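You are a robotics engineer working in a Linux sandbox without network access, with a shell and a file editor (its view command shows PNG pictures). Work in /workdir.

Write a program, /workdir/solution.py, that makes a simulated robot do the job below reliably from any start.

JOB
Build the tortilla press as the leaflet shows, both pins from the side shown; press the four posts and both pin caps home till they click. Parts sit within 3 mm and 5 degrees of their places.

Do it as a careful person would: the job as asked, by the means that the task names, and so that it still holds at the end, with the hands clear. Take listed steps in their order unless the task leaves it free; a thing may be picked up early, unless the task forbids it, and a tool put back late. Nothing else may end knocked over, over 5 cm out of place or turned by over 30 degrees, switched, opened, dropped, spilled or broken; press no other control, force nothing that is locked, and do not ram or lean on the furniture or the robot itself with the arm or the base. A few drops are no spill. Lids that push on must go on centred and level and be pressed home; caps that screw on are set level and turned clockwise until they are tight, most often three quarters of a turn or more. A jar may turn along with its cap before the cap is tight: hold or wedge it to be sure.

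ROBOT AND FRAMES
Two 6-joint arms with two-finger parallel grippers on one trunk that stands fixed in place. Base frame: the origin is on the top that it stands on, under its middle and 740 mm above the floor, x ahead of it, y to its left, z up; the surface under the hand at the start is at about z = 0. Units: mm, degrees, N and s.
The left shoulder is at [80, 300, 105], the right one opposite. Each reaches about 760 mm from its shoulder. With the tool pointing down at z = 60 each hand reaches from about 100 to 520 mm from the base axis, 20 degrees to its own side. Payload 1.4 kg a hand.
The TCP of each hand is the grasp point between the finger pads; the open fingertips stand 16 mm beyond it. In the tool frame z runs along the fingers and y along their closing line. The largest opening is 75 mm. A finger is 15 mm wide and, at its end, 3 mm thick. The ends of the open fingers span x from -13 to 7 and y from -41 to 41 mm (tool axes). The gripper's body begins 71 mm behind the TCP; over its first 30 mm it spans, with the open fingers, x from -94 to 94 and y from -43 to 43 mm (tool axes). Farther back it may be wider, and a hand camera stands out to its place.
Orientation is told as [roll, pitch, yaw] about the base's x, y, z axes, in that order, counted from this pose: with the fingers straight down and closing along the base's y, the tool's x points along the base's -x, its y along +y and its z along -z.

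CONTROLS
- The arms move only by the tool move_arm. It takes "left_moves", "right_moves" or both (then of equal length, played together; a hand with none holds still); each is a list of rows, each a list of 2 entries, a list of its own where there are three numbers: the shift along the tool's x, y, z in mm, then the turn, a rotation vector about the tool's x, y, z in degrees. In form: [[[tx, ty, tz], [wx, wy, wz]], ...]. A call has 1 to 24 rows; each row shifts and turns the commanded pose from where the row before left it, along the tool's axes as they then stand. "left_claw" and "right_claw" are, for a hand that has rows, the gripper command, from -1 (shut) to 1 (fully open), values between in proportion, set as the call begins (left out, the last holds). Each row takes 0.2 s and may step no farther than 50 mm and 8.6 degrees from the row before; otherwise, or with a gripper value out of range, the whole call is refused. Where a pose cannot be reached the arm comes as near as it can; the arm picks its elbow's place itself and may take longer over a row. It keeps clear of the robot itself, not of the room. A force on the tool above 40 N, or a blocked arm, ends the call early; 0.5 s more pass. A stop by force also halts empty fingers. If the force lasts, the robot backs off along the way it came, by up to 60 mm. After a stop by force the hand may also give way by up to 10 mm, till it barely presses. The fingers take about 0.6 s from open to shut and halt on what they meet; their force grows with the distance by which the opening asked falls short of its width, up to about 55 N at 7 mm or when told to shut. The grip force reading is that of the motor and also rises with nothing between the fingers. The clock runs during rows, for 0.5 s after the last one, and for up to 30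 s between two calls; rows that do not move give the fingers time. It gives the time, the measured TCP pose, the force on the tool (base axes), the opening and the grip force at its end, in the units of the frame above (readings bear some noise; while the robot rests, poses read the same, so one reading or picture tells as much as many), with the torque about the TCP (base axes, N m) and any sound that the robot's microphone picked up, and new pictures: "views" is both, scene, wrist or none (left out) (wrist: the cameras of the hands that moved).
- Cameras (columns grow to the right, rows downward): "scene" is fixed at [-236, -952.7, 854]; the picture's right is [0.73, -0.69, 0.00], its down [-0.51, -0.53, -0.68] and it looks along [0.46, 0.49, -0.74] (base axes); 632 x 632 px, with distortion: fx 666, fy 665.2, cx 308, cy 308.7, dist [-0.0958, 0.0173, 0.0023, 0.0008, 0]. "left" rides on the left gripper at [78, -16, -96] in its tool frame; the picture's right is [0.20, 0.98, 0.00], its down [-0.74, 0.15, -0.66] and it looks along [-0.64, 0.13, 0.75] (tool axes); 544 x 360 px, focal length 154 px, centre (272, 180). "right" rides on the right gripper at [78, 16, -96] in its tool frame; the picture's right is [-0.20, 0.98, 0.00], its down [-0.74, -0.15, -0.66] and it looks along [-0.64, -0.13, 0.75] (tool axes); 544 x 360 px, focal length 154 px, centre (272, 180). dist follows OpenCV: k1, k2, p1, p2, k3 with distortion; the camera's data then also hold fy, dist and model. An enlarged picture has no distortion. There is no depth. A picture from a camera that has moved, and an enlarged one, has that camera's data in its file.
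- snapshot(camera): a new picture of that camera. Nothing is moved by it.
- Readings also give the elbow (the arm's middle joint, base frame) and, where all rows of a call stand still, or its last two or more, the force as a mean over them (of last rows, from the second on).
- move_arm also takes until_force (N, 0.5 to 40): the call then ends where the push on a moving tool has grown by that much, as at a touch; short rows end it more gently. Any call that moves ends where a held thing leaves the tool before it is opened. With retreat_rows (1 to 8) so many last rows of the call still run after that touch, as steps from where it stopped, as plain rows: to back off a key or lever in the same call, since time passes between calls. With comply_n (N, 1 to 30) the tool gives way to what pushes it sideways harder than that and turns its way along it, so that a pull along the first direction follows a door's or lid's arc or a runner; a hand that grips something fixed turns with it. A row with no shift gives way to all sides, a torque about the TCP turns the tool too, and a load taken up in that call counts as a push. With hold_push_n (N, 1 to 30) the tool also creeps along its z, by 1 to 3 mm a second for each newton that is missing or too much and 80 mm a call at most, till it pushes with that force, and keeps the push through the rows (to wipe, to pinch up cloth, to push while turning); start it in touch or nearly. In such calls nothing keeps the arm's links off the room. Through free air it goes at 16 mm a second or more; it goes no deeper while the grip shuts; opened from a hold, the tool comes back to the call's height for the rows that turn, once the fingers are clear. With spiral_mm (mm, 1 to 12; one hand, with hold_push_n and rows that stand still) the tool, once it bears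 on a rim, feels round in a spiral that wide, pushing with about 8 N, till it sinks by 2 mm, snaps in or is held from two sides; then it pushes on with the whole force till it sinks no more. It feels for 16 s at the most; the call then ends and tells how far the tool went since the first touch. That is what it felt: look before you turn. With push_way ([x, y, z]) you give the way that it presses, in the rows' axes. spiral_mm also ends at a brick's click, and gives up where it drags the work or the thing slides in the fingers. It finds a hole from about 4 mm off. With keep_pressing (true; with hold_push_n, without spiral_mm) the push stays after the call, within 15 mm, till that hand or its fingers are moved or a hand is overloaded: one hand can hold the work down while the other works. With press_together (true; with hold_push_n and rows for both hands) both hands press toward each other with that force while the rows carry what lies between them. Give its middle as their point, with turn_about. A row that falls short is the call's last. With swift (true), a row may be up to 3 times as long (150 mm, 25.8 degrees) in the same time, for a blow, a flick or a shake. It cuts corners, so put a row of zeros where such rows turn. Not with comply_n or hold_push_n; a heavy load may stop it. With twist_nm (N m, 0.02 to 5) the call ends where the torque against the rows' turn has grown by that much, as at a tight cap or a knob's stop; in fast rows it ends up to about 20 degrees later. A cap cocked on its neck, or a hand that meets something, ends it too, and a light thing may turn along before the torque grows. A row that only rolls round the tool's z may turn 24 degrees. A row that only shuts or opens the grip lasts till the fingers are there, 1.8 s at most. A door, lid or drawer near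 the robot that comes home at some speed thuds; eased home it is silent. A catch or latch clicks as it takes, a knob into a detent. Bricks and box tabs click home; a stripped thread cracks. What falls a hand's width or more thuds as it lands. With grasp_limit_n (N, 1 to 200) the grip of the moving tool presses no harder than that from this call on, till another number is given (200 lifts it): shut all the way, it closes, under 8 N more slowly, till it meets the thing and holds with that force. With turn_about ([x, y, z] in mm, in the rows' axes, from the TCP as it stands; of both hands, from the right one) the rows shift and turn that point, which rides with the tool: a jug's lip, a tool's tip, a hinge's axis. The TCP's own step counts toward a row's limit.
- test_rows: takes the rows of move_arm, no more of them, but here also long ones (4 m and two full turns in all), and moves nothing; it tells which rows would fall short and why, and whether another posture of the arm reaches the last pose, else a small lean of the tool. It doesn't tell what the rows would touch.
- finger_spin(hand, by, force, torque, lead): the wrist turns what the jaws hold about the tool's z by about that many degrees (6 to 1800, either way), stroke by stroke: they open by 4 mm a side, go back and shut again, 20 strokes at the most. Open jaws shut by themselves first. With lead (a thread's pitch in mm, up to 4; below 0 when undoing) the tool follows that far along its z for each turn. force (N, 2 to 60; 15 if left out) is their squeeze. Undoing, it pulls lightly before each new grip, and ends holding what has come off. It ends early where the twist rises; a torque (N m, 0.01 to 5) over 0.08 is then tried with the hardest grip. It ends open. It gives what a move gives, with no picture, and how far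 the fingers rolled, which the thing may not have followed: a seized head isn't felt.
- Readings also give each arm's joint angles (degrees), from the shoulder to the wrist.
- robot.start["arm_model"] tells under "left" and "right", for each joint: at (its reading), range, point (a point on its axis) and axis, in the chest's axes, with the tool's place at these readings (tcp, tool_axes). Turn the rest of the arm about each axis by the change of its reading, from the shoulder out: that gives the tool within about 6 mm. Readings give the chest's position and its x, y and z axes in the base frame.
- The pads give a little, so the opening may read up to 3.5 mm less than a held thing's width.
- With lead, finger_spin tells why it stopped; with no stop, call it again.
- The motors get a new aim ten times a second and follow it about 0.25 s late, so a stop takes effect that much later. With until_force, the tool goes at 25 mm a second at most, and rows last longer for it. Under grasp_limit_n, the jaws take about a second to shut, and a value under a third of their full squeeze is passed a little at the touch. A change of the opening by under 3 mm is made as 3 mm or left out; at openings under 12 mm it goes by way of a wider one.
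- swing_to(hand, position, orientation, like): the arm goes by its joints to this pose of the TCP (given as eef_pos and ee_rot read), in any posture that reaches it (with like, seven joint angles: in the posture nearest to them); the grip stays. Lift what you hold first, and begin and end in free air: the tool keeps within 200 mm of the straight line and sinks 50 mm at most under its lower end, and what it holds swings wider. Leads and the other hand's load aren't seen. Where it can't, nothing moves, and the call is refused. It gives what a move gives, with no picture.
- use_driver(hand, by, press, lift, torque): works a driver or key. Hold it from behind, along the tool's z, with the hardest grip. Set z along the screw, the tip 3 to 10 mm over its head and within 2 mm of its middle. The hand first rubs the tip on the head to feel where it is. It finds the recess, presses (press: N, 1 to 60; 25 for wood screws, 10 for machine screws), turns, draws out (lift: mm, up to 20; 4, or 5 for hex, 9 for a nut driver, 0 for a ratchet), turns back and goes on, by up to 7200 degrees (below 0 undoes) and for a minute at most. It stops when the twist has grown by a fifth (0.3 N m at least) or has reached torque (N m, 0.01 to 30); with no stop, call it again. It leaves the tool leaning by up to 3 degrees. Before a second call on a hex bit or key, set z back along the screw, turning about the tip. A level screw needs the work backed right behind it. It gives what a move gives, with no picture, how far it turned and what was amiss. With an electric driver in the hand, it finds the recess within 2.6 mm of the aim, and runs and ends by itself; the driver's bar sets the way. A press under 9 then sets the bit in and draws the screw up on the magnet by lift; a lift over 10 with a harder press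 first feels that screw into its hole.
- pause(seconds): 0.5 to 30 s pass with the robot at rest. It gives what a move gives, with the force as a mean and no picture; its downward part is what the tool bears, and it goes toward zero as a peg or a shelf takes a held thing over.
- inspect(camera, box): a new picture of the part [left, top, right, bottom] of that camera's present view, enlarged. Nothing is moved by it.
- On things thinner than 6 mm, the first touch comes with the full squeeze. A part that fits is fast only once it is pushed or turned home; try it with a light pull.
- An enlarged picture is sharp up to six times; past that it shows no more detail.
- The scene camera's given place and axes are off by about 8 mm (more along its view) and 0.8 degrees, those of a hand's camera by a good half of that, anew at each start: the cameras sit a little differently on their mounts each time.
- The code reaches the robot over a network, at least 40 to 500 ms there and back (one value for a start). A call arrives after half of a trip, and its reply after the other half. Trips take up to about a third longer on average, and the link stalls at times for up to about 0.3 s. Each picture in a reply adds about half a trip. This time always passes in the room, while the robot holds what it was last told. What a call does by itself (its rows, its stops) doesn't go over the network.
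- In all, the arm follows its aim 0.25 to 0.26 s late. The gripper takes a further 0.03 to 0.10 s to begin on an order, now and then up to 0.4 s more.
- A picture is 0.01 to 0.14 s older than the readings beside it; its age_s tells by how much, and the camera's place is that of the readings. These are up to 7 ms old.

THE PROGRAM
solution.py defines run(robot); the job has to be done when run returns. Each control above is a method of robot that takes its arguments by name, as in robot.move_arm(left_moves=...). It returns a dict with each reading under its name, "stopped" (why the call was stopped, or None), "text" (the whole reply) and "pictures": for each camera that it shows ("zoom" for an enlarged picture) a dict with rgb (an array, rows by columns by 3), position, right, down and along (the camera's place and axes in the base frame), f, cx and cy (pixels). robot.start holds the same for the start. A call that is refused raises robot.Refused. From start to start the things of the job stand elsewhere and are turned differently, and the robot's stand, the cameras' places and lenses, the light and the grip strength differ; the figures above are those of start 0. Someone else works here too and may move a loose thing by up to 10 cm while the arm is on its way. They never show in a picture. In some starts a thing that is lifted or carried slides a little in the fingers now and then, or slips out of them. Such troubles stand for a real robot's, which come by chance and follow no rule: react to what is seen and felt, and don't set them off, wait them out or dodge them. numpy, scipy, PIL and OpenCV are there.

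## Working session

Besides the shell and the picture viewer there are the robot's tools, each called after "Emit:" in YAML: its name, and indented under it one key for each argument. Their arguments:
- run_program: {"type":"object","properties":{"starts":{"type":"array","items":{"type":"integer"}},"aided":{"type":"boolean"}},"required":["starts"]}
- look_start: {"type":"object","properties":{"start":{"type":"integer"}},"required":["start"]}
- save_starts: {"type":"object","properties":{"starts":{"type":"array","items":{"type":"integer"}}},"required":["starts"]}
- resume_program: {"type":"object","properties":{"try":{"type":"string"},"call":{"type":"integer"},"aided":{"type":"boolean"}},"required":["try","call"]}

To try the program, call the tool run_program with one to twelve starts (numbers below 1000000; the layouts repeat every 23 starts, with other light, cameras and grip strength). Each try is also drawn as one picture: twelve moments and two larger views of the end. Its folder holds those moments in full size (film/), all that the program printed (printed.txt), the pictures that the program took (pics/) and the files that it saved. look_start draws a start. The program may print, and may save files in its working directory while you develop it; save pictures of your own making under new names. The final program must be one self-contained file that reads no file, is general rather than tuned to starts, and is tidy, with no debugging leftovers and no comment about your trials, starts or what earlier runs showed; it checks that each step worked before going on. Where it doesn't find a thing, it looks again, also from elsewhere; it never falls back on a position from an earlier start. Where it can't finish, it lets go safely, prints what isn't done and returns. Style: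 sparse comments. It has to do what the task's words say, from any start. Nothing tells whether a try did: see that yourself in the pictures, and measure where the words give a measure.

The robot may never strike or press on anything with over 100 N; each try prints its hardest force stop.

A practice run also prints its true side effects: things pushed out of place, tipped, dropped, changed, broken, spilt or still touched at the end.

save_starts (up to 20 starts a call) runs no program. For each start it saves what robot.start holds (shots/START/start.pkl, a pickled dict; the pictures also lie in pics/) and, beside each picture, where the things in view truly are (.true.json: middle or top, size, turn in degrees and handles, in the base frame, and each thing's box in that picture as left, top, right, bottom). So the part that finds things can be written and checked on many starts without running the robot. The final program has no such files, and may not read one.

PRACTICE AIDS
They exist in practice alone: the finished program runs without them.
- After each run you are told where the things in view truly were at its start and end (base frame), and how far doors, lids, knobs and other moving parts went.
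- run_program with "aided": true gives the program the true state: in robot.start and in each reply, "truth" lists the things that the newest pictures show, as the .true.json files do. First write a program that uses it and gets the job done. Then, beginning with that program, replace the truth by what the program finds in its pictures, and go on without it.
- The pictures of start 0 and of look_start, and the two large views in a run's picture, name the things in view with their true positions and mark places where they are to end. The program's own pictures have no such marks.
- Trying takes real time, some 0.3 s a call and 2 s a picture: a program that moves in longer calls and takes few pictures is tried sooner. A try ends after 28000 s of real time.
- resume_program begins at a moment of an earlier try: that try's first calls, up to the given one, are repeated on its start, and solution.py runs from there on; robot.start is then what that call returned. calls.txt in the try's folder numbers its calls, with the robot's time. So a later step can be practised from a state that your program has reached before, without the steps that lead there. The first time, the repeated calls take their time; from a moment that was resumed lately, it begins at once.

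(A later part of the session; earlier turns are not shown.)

View /workdir/dev/o.jpg

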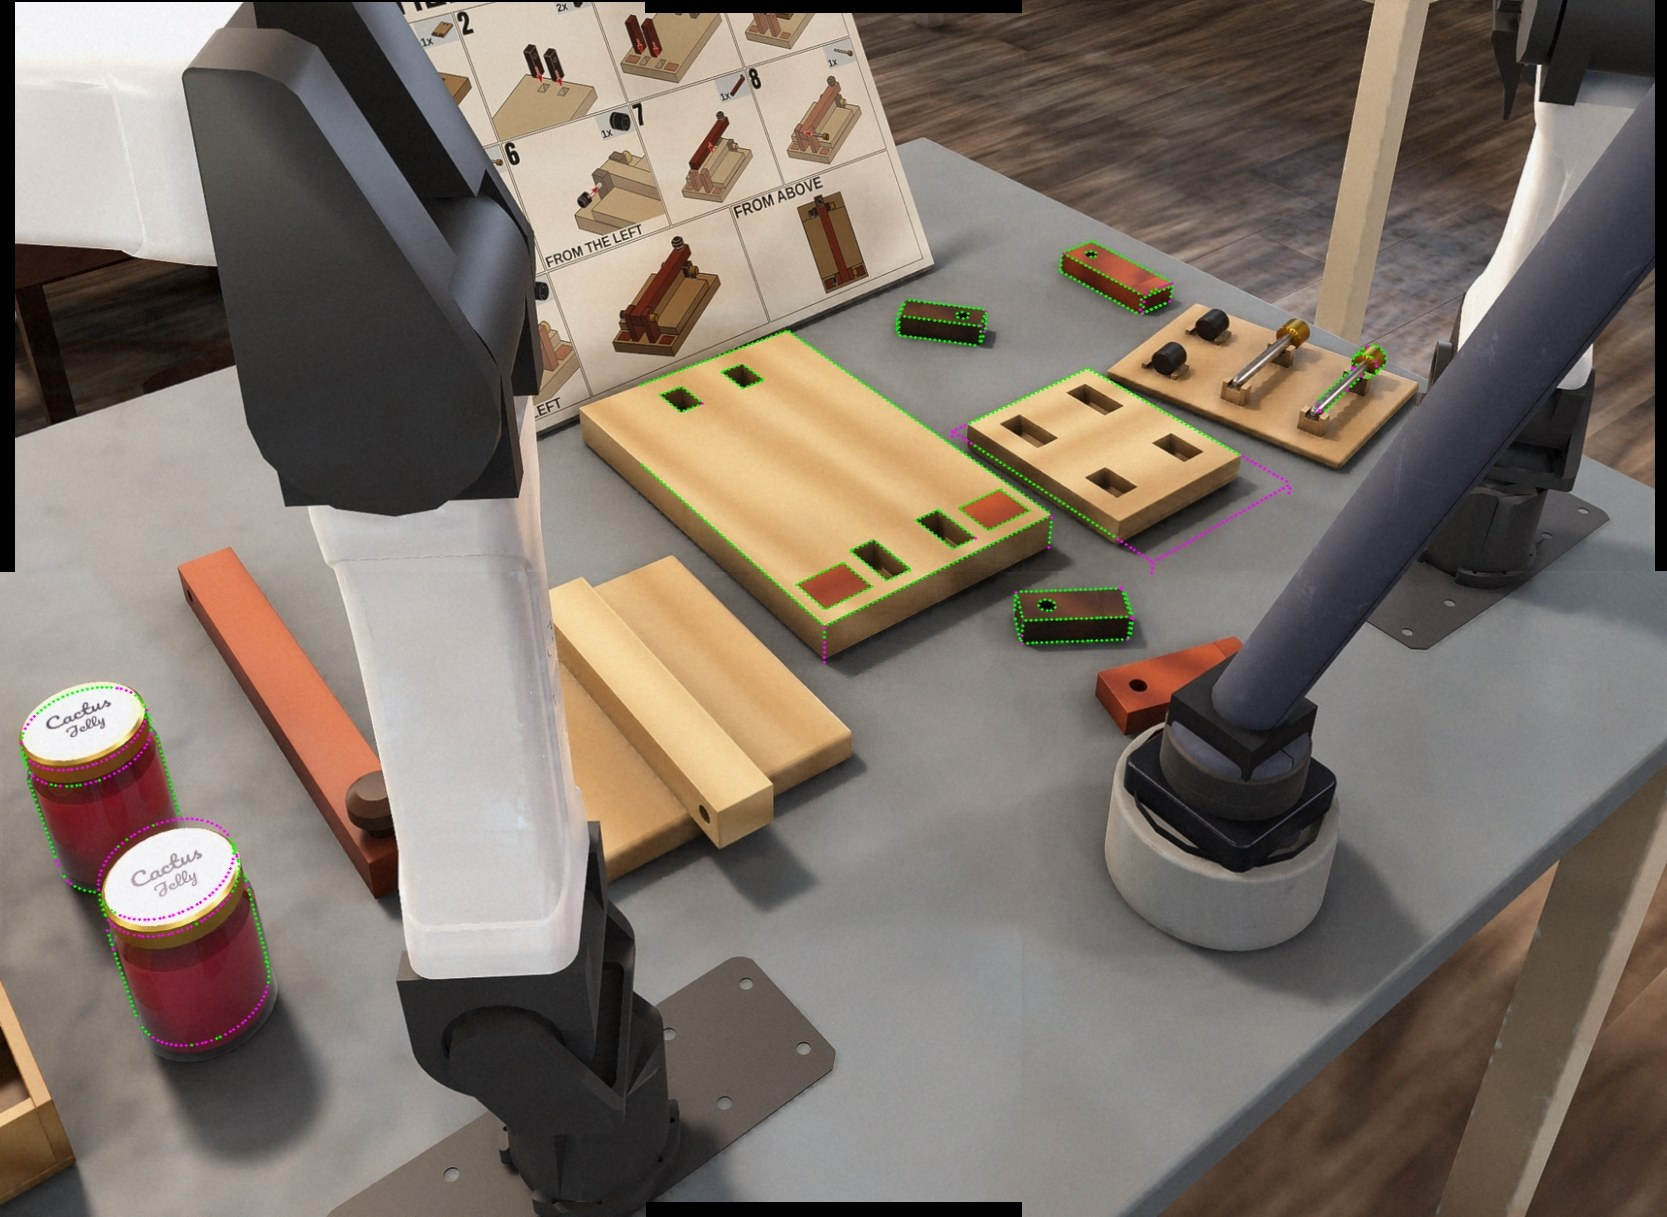

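```bash
cd /workdir; N=$(grep "TROUBLE the tall post is not" runs/026_start29/log.txt | head -1| sed 's/\[\([0-9]*\)\].*/\1/'); awk -v N=$N '{n=substr($1,2)+0} n>=N-12&&n<=N+3' runs/026_start29/log.txt | sed 's/array//g; s/  */ /g' | cut -c1-230; grep -E "plan " runs/026_start29/log.txt | cut -c1-200
```

```text
[144] mv r 4 t 244.0 [356.5, -277.5, 40.9] F [0.5, -0.4, 1.3] gap 45.1 
[145] mv r 2 t 245.3 [356.5, -277.6, 40.8] F [0.2, 0.7, 0.9] gap 31.2 {'right_claw': -1.0} 
[146] mv r 5 t 246.9 [356.7, -277.0, 75.8] F [0.4, -0.2, -3.2] gap 31.2 
[147] mv r 24 t 252.5 [327.7, -315.1, 107.2] F [1.2, 1.3, 0.1] gap 31.2 
[148] mv r 1 t 253.3 [328.7, -315.5, 107.5] F [1.8, 1.6, 0.1] gap 31.2 
[149] obs r ['0.90 tall post'] base: [ 0.8 -3.3 0.5 -0.6 -0.2 -0.3] tall post: [ 0.2 0.3 -0.5 -0.1 -0.3 0.2]
[150] mv r 5 t 255.4 [329.6, -320.2, 79.3] F [-0.1, 0.2, 1.1] gap 31.2 
[151] obs r ['0.90 tall post'] base: [ 0. 0.3 0. -0. 0. -0.1] tall post: [-0. -0.2 0.1 0.2 0. 0. ]
[152] mv r 5 t 257.5 [329.0, -320.2, 69.8] F [0.0, 1.5, 3.0] gap 31.2 
[153] mv r 2 t 258.7 [329.2, -320.1, 69.3] F [-1.6, -1.8, -0.7] gap 45.1 {'right_claw': 0.2} 
[154] mv r 5 t 260.4 [329.7, -320.6, 106.8] F [0.8, 0.1, -2.4] gap 45.1 
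[154] plan tall post 8.1 0.0s | r w16/29 tilt -7>-8 to [ 240. -292. 94.]
[155] mv r 19 t 265.2 [333.2, -329.9, 146.7] F [3.3, -0.8, 2.4] gap 31.2 {'right_claw': -0.23} 
[156] obs r ['0.39 tall post', '0.47 tall post', '0.42 tall post'] base: [-0. 0. 0. 0. 0. 0.] tall post: [ 0. 0. 0. 0. -0. 0.]
[156] TROUBLE the tall post is not seen where it was expected ['attempt:2166', 'g:2364', 'fit_post:1882', 'fetch:1867', 'pick:1780', 'observe2:2250', 'observe:981']
[157] mv r 5 t 267.5 [333.7, -330.0, 193.0] F [-3.9, 1.0, -3.3] gap 31.2 
[158] mv r 21 t 272.5 [-88.1, -479.2, 190.9] F [-0.6, -1.9, 3.2] gap 31.2 
[40] plan short post 16.9 0.1s | r w24/37 tilt -30>60 to [ 316. -253.   81.] | r w24/37 tilt -0>-0 to [ 447. -296.   70.]
[56] plan short post 8.0 0.0s | r w24/37 tilt 0>-0 to [ 447. -296.   70.]
[77] plan short post 23.9 1.4s | r w24/37 tilt 0>-0 to [ 340. -249.   47.] | r w24/37 tilt 38>-53 to [ 315. -327.   62.] | r w24/37 tilt 0>-0 to [ 444. -345.   70.]
[92] plan short post 16.9 0.1s | r w24/37 tilt 38>-52 to [ 317. -307.   62.] | r w24/37 tilt -0>-0 to [ 444. -345.   70.]
[107] plan short post 7.8 0.0s | r w24/37 tilt 0>-0 to [ 444. -345.   70.]
[125] plan tall post 24.1 0.7s | r w32/45 tilt 0>-0 to [ 347. -269.   47.] | r w32/45 tilt 37>-52 to [ 317. -308.   74.] | r w16/29 tilt -8>-8 to [ 240. -292.   94.]
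[140] plan tall post 17.1 0.1s | r w32/45 tilt 38>-52 to [ 317. -307.   74.] | r w16/29 tilt -8>-8 to [ 240. -292.   94.]
[154] plan tall post 8.1 0.0s | r w16/29 tilt -7>-8 to [ 240. -292.   94.]
[242] plan tall post 17.4 0.1s | r w32/45 tilt -30>60 to [ 315. -253.  105.] | r w16/29 tilt -7>-7 to [ 241. -290.   94.]
[259] plan tall post 8.1 0.0s | r w16/29 tilt -7>-7 to [ 241. -290.   94.]
```

View /workdir/runs/026_start29/film.png

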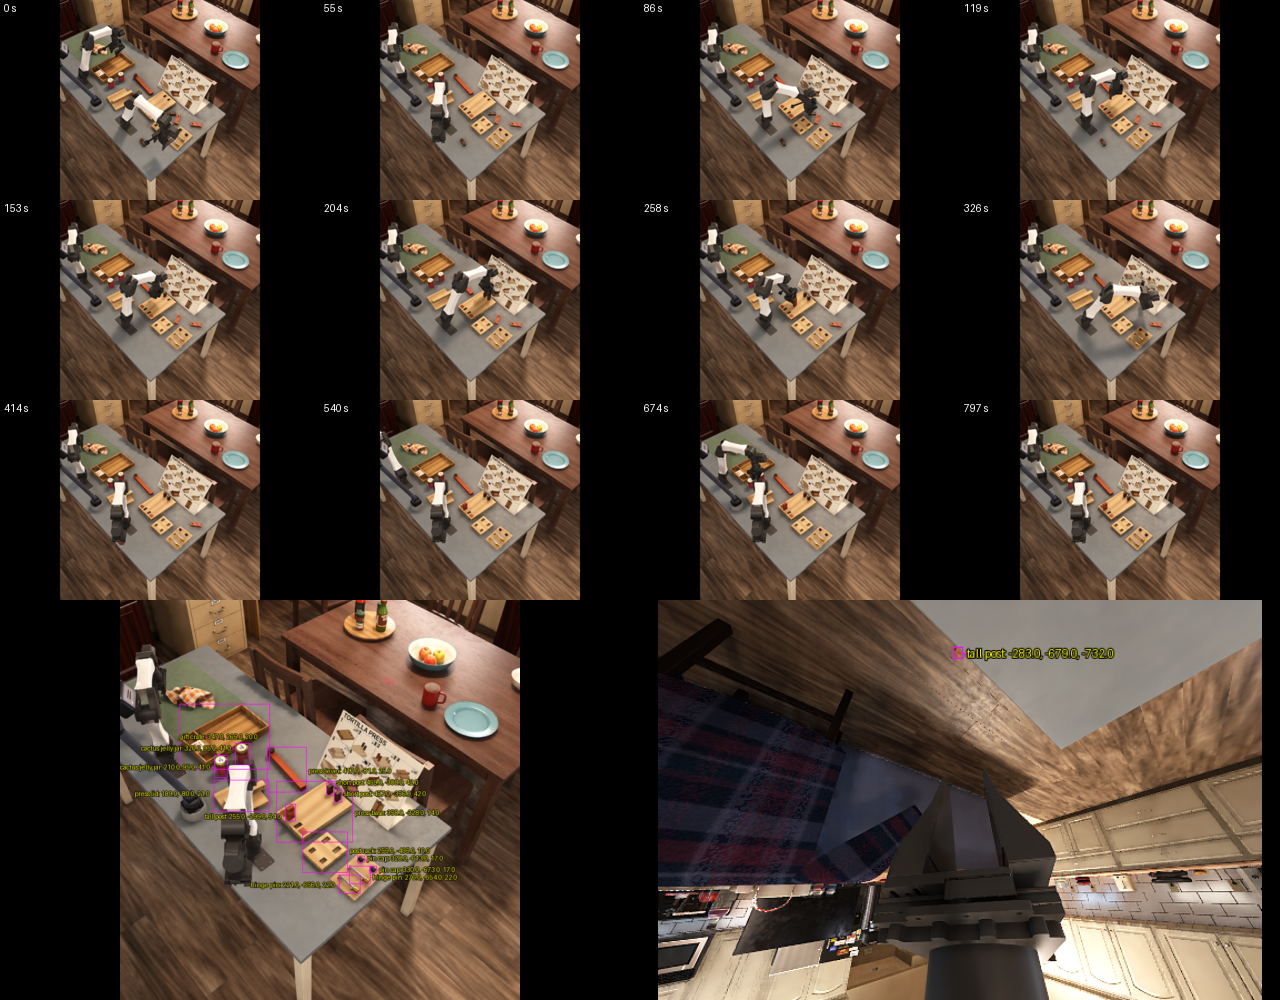

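```bash
cd /workdir; ls; wc -l src/*.py; ls runs | tail -20
```

```text
dev
pics
runs
shots
solution.py
src
start0
    67 src/a_geom.py
    49 src/b_kin.py
   236 src/c_shapes.py
   231 src/d_vision.py
   219 src/e_arm.py
   357 src/f_cell.py
   367 src/g_find.py
   164 src/h_plan.py
   482 src/i_job.py
     9 src/j_run.py
  2181 total
017_start13
018_start13
019_start13
020_start13
021_start13
022_start28
022_start35
023_start36
024_start37
024_start38
024_start39
025_start48
025_start49
025_start59
025_start61
026_start23
026_start24
026_start29
026_start44
026_start45
```

```bash
cd /workdir; cat src/a_geom.py src/b_kin.py src/c_shapes.py
```

```text
from collections import namedtuple
from functools import lru_cache

import cv2
import numpy as np
from scipy.spatial import ConvexHull
from scipy.spatial.transform import Rotation

X, Y, Z = np.eye(3)
DOWN = np.diag([-1.0, 1.0, -1.0])


def unit(v):
    v = np.asarray(v, float)
    return v / max(np.linalg.norm(v), 1e-12)


def rot(vec_deg):
    return cv2.Rodrigues(np.radians(np.asarray(vec_deg, float)))[0]


def rotvec(R):
    return Rotation.from_matrix(R).as_rotvec(degrees=True)


def pose(R=None, p=(0, 0, 0)):
    T = np.eye(4)
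    if R is not None:
        T[:3, :3] = R
    T[:3, 3] = p
    return T


def shift(x=0.0, y=0.0, z=0.0):
    return pose(None, (x, y, z))


def inv(T):
    return pose(T[:3, :3].T, -T[:3, :3].T @ T[:3, 3])


def apply(T, P):
    return np.asarray(P, float) @ T[:3, :3].T + T[:3, 3]


def flat(x, y, yaw, z=0.0):
    return pose(rot(Z * yaw), (x, y, z))


def about(point, turn):
    return shift(*point) @ pose(rot(turn)) @ shift(*np.negative(point))


def heading(v):
    return np.degrees(np.arctan2(v[1], v[0]))


def wrap(a):
    return (a + 180.0) % 360.0 - 180.0


def apart(A, B):
    return np.linalg.norm(A[:3, 3] - B[:3, 3]), np.linalg.norm(rotvec(A[:3, :3].T @ B[:3, :3]))


def between(A, B, s):
    return pose(A[:3, :3] @ rot(s * rotvec(A[:3, :3].T @ B[:3, :3])), A[:3, 3] + s * (B[:3, 3] - A[:3, 3]))


class Chain:
    """Closed-form kinematics; joints are swing, shoulder, elbow, pitch, side tilt and roll."""
    LOW = np.array([-140.0, -70.0, 24.0, -87.0, -72.0, -117.0])
    HIGH = np.array([140.0, 115.0, 165.0, 87.0, 72.0, 117.0])

    def __init__(self, model, chest):
        P = np.array(model["point"]) + chest
        at, axes = model["at"], np.array(model["tool_axes"]).T
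        self.foot = np.array([P[0, 0], P[0, 1], P[1, 2]])
        self.out = np.linalg.norm(P[1, :2] - P[0, :2])
        self.upper, self.fore = np.linalg.norm(P[3] - P[1]), np.linalg.norm(P[4] - P[3])
        self.bend = at[3] - np.degrees(np.arccos(unit(P[3] - P[1]) @ unit(P[4] - P[3])))
        roll = unit(model["axis"][6])
        wrist = P[6] + roll * ((P[5] - P[6]) @ roll)
        self.link = np.linalg.norm(wrist - P[4])
        self.wrist = axes.T @ (wrist - np.array(model["tcp"]) - chest)

    def joints(self, T):
        """Takes one pose or many; one that is too far gives an elbow below its range."""
        w = T[..., :3, :3] @ self.wrist + T[..., :3, 3] - self.foot
        swing = np.arctan2(w[..., 1], w[..., 0])
        cos, sin = np.cos(swing)[..., None], np.sin(swing)[..., None]
        radial, across, up = cos * T[..., 0, :3] + sin * T[..., 1, :3], cos * T[..., 1, :3] - sin * T[..., 0, :3], T[..., 2, :3]
        pitch = np.arctan2(-radial[..., 2], -up[..., 2]) + np.pi
        r = np.hypot(w[..., 0], w[..., 1]) - self.out - self.link * np.sin(pitch)
        h = w[..., 2] - self.link * np.cos(pitch)
        c = (r * r + h * h - self.upper ** 2 - self.fore ** 2) / (2 * self.upper * self.fore)
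        elbow = np.where(c < 1, np.arccos(np.clip(c, -1, 1)), 1 - c)
        shoulder = np.arctan2(r, h) - np.arctan2(self.fore * np.sin(elbow), self.upper + self.fore * np.cos(elbow))
        level = radial * np.cos(pitch)[..., None] - up * np.sin(pitch)[..., None]
        tilt, roll = np.arcsin(np.clip(across[..., 2], -1, 1)), np.arctan2(-level[..., 1], level[..., 0])
        q = np.degrees(np.stack([swing, shoulder, elbow, pitch - shoulder - elbow, tilt, roll], -1))
        return q + [0, 0, self.bend, -self.bend, 0, 0]

    def slack(self, q):
        return np.minimum(q - self.LOW, self.HIGH - q).min(-1)

    def bones(self, q):
        swing, a, b, c = np.radians([q[0], q[1], q[1] + q[2] - self.bend, q[1] + q[2] + q[3]])
        radial = np.array([np.cos(swing), np.sin(swing), 0])
        steps = [self.foot + radial * self.out]
        steps += [n * (radial * np.sin(t) + Z * np.cos(t)) for n, t in ((self.upper, a), (self.fore, b), (self.link, c))]
        return np.cumsum(steps, axis=0)

    def tool(self, q):
        R = rot(Z * q[0]) @ rot(Y * (q[1] + q[2] + q[3])) @ rot(-X * q[4]) @ rot(Z * q[5])
        return pose(R, self.bones(q)[3] - R @ self.wrist)


class Shape:
    """Edges to be seen, and convex solids that hide things and stand in the way."""
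    STEP = 0.7

    def __init__(self):
        self.edges = np.zeros((0, 13))
        self.solids, self.rods = [], []

    def add(self, P, D, n1, n2, weight):
        parts = [np.broadcast_to(v, P.shape) for v in (P, D, n1, n2)]
        self.edges = np.vstack([self.edges, np.hstack(parts + [np.full((len(P), 1), weight)])])

    def line(self, a, b, n1, n2, weight=1.0):
        a, b = np.array(a, float), np.array(b, float)
        s = np.arange(0.4, np.linalg.norm(b - a) - 0.3, self.STEP)
        if weight:
            self.add(a + np.outer(s, unit(b - a)), unit(b - a), n1, n2, weight)
        return self

    def patch(self, x, y, z, length, width, weight=1.0):
        C = [(x + a * length / 2, y + b * width / 2, z) for a, b in ((1, 1), (-1, 1), (-1, -1), (1, -1))]
        for i in range(4):
            self.line(C[i - 1], C[i], Z, Z, weight)
        return self

    def ring(self, centre, normal, radius, rim=False, weight=1.0):
        radial = spokes(normal, int(2 * np.pi * radius / self.STEP))
        self.add(centre + radius * radial, np.cross(normal, radial), normal, radial if rim else normal, weight)
        return self

    def solid(self, corners):
        self.solids.append(Solid(corners))
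        return self

    def box(self, lo, hi, under=0.0):
        ends = np.array([lo, hi], float)
        for k in range(3):
            i, j = (k + 1) % 3, (k + 2) % 3
            for si in (0, 1):
                for sj in (0, 1):
                    ab = ends.copy()
                    ab[:, i], ab[:, j] = ends[si, i], ends[sj, j]
                    n1, n2 = np.eye(3)[i] * (2 * si - 1), np.eye(3)[j] * (2 * sj - 1)
                    self.line(ab[0], ab[1], n1, n2, under if n1[2] + n2[2] < 0 else 1.0)
        return self.solid(corners_of(lo, hi))

    def rod(self, a, b, ra, rb=None):
        a, b, rb = np.array(a, float), np.array(b, float), rb or ra
        self.rods.append((a, b, ra, rb))
        radial = spokes(unit(b - a), 12)
        return self.solid(np.vstack([a + ra * radial, b + rb * radial]))

    def joined(self, other, T):
        s, e = Shape(), other.edges
        turned = [e[:, k:k + 3] @ T[:3, :3].T for k in (3, 6, 9)]
        s.edges = np.vstack([self.edges, np.hstack([apply(T, e[:, :3])] + turned + [e[:, 12:]])])
        s.solids = self.solids + [Solid(apply(T, b.corners)) for b in other.solids]
        s.rods = self.rods + [(apply(T, a), apply(T, b), ra, rb) for a, b, ra, rb in other.rods]
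        return s

    def corners(self):
        return np.vstack([s.corners for s in self.solids])

    def outline(self, eye):
        e = self.edges
        ray = eye - e[:, :3]
        ray /= np.linalg.norm(ray, axis=1, keepdims=True)
        f1, f2 = (ray * e[:, 6:9]).sum(1), (ray * e[:, 9:12]).sum(1)
        drawn = (e[:, 6:9] == e[:, 9:12]).all(1)
        keep = np.maximum(f1, f2) > np.where(drawn, 0.2, 0.0)
        weight = e[:, 12] * np.where(~drawn & (np.minimum(f1, f2) > 0), 0.6, 1.0)
        P, D, W = [e[keep, :3]], [e[keep, 3:6]], [weight[keep]]
        for a, b, ra, rb in self.rods:
            axis, length = unit(b - a), np.linalg.norm(b - a)
            along = (eye - a) @ axis
            off = eye - a - along * axis
            c = (ra + (rb - ra) * along / length) / max(np.linalg.norm(off), 1e-6)
            s = np.arange(0.3, length, self.STEP)[:, None] / length
            for side in (-1, 1) if abs(c) < 0.95 else ():
                n = c * unit(off) + side * np.sqrt(1 - c * c) * np.cross(axis, unit(off))
                p, q = a + ra * n, b + rb * n
                P.append(p + s * (q - p))
                D.append(np.tile(unit(q - p), (len(s), 1)))
                W.append(np.ones(len(s)))
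        return np.vstack(P), np.vstack(D), np.concatenate(W)


class Solid:
    def __init__(self, corners):
        self.corners = np.array(corners, float)
        planes = np.unique(ConvexHull(self.corners).equations.round(4), axis=0)
        self.normals, self.offsets = planes[:, :3], planes[:, 3]
        self.centre = self.corners.mean(0)
        self.radius = np.linalg.norm(self.corners - self.centre, axis=1).max()

    def distance(self, P):
        return (P @ self.normals.T + self.offsets).max(-1)

    def hides(self, eye, P, margin):
        a = eye @ self.normals.T + self.offsets - margin
        slope = P @ self.normals.T + self.offsets - margin - a
        t = -a / np.where(np.abs(slope) < 1e-9, 1e-9, slope)
        enter, leave = np.where(slope <= -1e-9, t, 0).max(1), np.where(slope > -1e-9, t, 1).min(1)
        return np.maximum(enter, 0) < np.minimum(leave, 1)


def corners_of(lo, hi):
    return np.array([(x, y, z) for x in (lo[0], hi[0]) for y in (lo[1], hi[1]) for z in (lo[2], hi[2])], float)


def spokes(axis, n):
    u = unit(np.cross(axis, Z if abs(axis[2]) < 0.9 else X))
    t = np.arange(n)[:, None] * 2 * np.pi / n
    return np.cos(t) * u + np.sin(t) * np.cross(axis, u)


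# Every part has the axes that it has in the built press: x from the red marks to the hinge, z up.
DECK, SOCKET_DEPTH, POST_Y = 26.8, 14.8, 23.7
HINGE_X, FULCRUM_X = 100.0, -104.0
BORE, PLATE = 4.6, 18.0
PIN_PLACES, CAP_PLACES = ((0.3, -41.7, 22.3), (-54.7, -41.7, 22.3)), ((53.4, 35, 17.5), (53.4, -25, 17.5))


def base_shape():
    s = Shape().box((-130, -81.7, 0), (130, 81.7, DECK))
    for side in (-1, 1):
        s.patch(HINGE_X, side * POST_Y, DECK, 24.8, 16.8, 2.0)
        s.patch(FULCRUM_X, side * POST_Y, DECK, 32.8, 16.8, 2.0)
        s.patch(-107, side * 58, DECK + 0.5, 26, 32, 2.0)
    return s


def post_shape(width, height):
    w = width / 2
    s = Shape().box((-w, -8, 1.5), (w, 8, height), under=0.4)
    foot = corners_of((1.5 - w, -6.5, 0), (w - 1.5, 6.5, 0))[[0, 2, 6, 4]]
    for i in range(4):
        s.line(foot[i - 1], foot[i], -Z, unit(unit(foot[i - 1] + foot[i]) - Z))
    for side in (-1, 1):
        s.ring(np.array([0, 8 * side, height - 15]), side * Y, BORE, weight=2.0)
    return s.solid(np.vstack([foot, corners_of((-w, -8, 1.5), (w, 8, 1.5))[::2]]))


def lid_shape():
    s = Shape().box((-86.3, -79.8, 0), (86, 79.8, PLATE)).box((-70, -15, PLATE), (112, 15, 42))
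    for side in (-1, 1):
        s.ring(np.array([HINGE_X, 15 * side, 30]), side * Y, BORE, weight=2.0)
    return s


def lever_shape():
    s = Shape().box((-120, -15, 0), (141, 15, 24))
    for side in (-1, 1):
        s.ring(np.array([FULCRUM_X, 15 * side, 12]), side * Y, BORE, weight=2.0)
    knob = 125 * X
    return s.rod(knob + 36 * Z, knob + 42 * Z, 14.4).ring(knob + 42 * Z, Z, 14.4, True).solid(beam(knob + 24 * Z, knob + 49 * Z, 8))


def pin_shape():
    s = Shape().rod(-8 * Y, 7.6 * Y, 8.9).rod(7.6 * Y, 79 * Y, 4).rod(79 * Y, 84 * Y, 4, 1.5)
    return s.ring(-8 * Y, -Y, 8.8, True).ring(7.6 * Y, Y, 8.8, True).ring(84 * Y, Y, 1.5, True)


def cap_shape():
    s, radial = Shape().rod(-9 * Y, 7.6 * Y, 8.85).rod(7.6 * Y, 9 * Y, 8.85, 7.45), spokes(Y, 80)
    s.add(7.6 * Y + 8.85 * radial, np.cross(Y, radial), (radial + Y) / 2 ** 0.5, radial, 0.7)
    return s.ring(-9 * Y, -Y, 8.85, True).ring(9 * Y, Y, 7.45, True).ring(-9 * Y, -Y, 5.35, weight=0.5)


def rack_shape():
    s = Shape().box((-65, -55, 0), (65, 55, 20))
    for side in (-1, 1):
        s.patch(35, 30 * side, 20, 33.8, 17.8).patch(-35, 30 * side, 20, 25.8, 17.8)
    return s


def board_shape():
    s = Shape().box((-85, -62, 0), (85, 62, 8))
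    for x, y, _ in PIN_PLACES:
        s.solid(corners_of((x - 9, y + 15, 8), (x + 9, y + 21, 20))).solid(corners_of((x - 9, y + 80, 8), (x + 9, y + 88, 20)))
    for x, y, _ in CAP_PLACES:
        s.solid(corners_of((x - 13, y - 6.5, 8), (x + 13, y + 6.5, 13)))
    return s


def crate_shape():
    return Shape().box((-173.5, -104, 0), (173.5, 104, 40))


def jar_shape():
    return Shape().rod(8 * Z, 64 * Z, 27).solid(beam(0 * Z, 8 * Z, 24)).rod(72 * Z, 81 * Z, 26).ring(81 * Z, Z, 25.5, True).ring(72 * Z, Z, 26).ring(6 * Z, Z, 26.5)


def leaflet_shape():
    C = np.array([(-99, -210, 1), (-99, 210, 1), (56, 210, 265), (56, -210, 265)], float)
    s, front = Shape(), unit((-264, 0, 155))
    for i in range(4):
        s.line(C[i - 1], C[i], front, front)
    return s.solid(np.vstack([C, C * (1, 1, 0)]))


def beam(a, b, radius):
    radial = radius * spokes(unit(np.subtract(b, a)), 8)
    return np.vstack([a + radial, b + radial])


@lru_cache(maxsize=None)
def finger_shape(side):
    s, m, out = Shape(), np.array([1.0, side, 1.0]), side * Y
    back = m * [(5.5, 3, 15.7), (6.3, 7.2, -11.5), (7, 18.7, -40)]
    s.line(back[0], back[1], X, out).line(back[1], back[2], X, out).line(m * (5.5, 0, 15.7), back[0], X, Z, 4.0)
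    s.line(m * (4, 0, 16), m * (-5.5, 0, 16), Z, -out, 2.0).line(m * (-5.5, 0, 16), m * (-34, 0.5, -20), unit(Z - X), -out)
    tip = [(6, 0, 16), (-6.5, 0, 16), (6, 3, 16), (-6.5, 3, 16)]
    knee = [(6.5, 0.5, -11.5), (-31, 0.5, -11.5), (6.5, 7.2, -11.5), (-31, 7.2, -11.5)]
    heel = [(8, 1, -44), (8, 21, -44), (-72, 1, -42), (-72, 20, -42)]
    return s.solid(m * (tip + knee)).solid(m * (knee + heel)).solid(m * corners_of((-92, 0, -60), (8, 24, -44)))


def gripper_shape(gap):
    s = Shape().joined(finger_shape(1), shift(0, gap / 2)).joined(finger_shape(-1), shift(0, -gap / 2))
    return s.solid(corners_of((-94, -43, -76), (4, 43, -56))).solid(beam((-44, 0, -76), (-44, 0, -195), 32))


@lru_cache(maxsize=None)
def gripper_balls(gap, camera_y):
    """The gripper as balls (x, y, z, radius); those of the fingertips come first."""
    rows = []
    for z, back, thick in ((16, -6.5, 3), (9, -13, 4), (1, -20, 5.3), (-11, -31, 7.2), (-22, -45, 12), (-33, -60, 16), (-45, -92, 22), (-58, -92, 24)):
        for x in np.linspace(back, 6.5, int(np.ceil((6.5 - back) / 11)) + 1):
            rows += [(x, side * (gap / 2 + y), z, 0) for side in (-1, 1) for y in (0, thick)]
    rows += [(x, y, -68, 11) for x in np.linspace(-83, -7, 5) for y in np.linspace(-33, 33, 5)]
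    rows += [(-44, 0, z, 31) for z in range(-90, -181, -22)] + [(-82, 0, -90, 18)]
    rows += [(x, camera_y * x / 78, -103, 7) for x in range(0, 70, 12)] + [(78, camera_y, -96, 18)]
    return np.array(rows, float)
```

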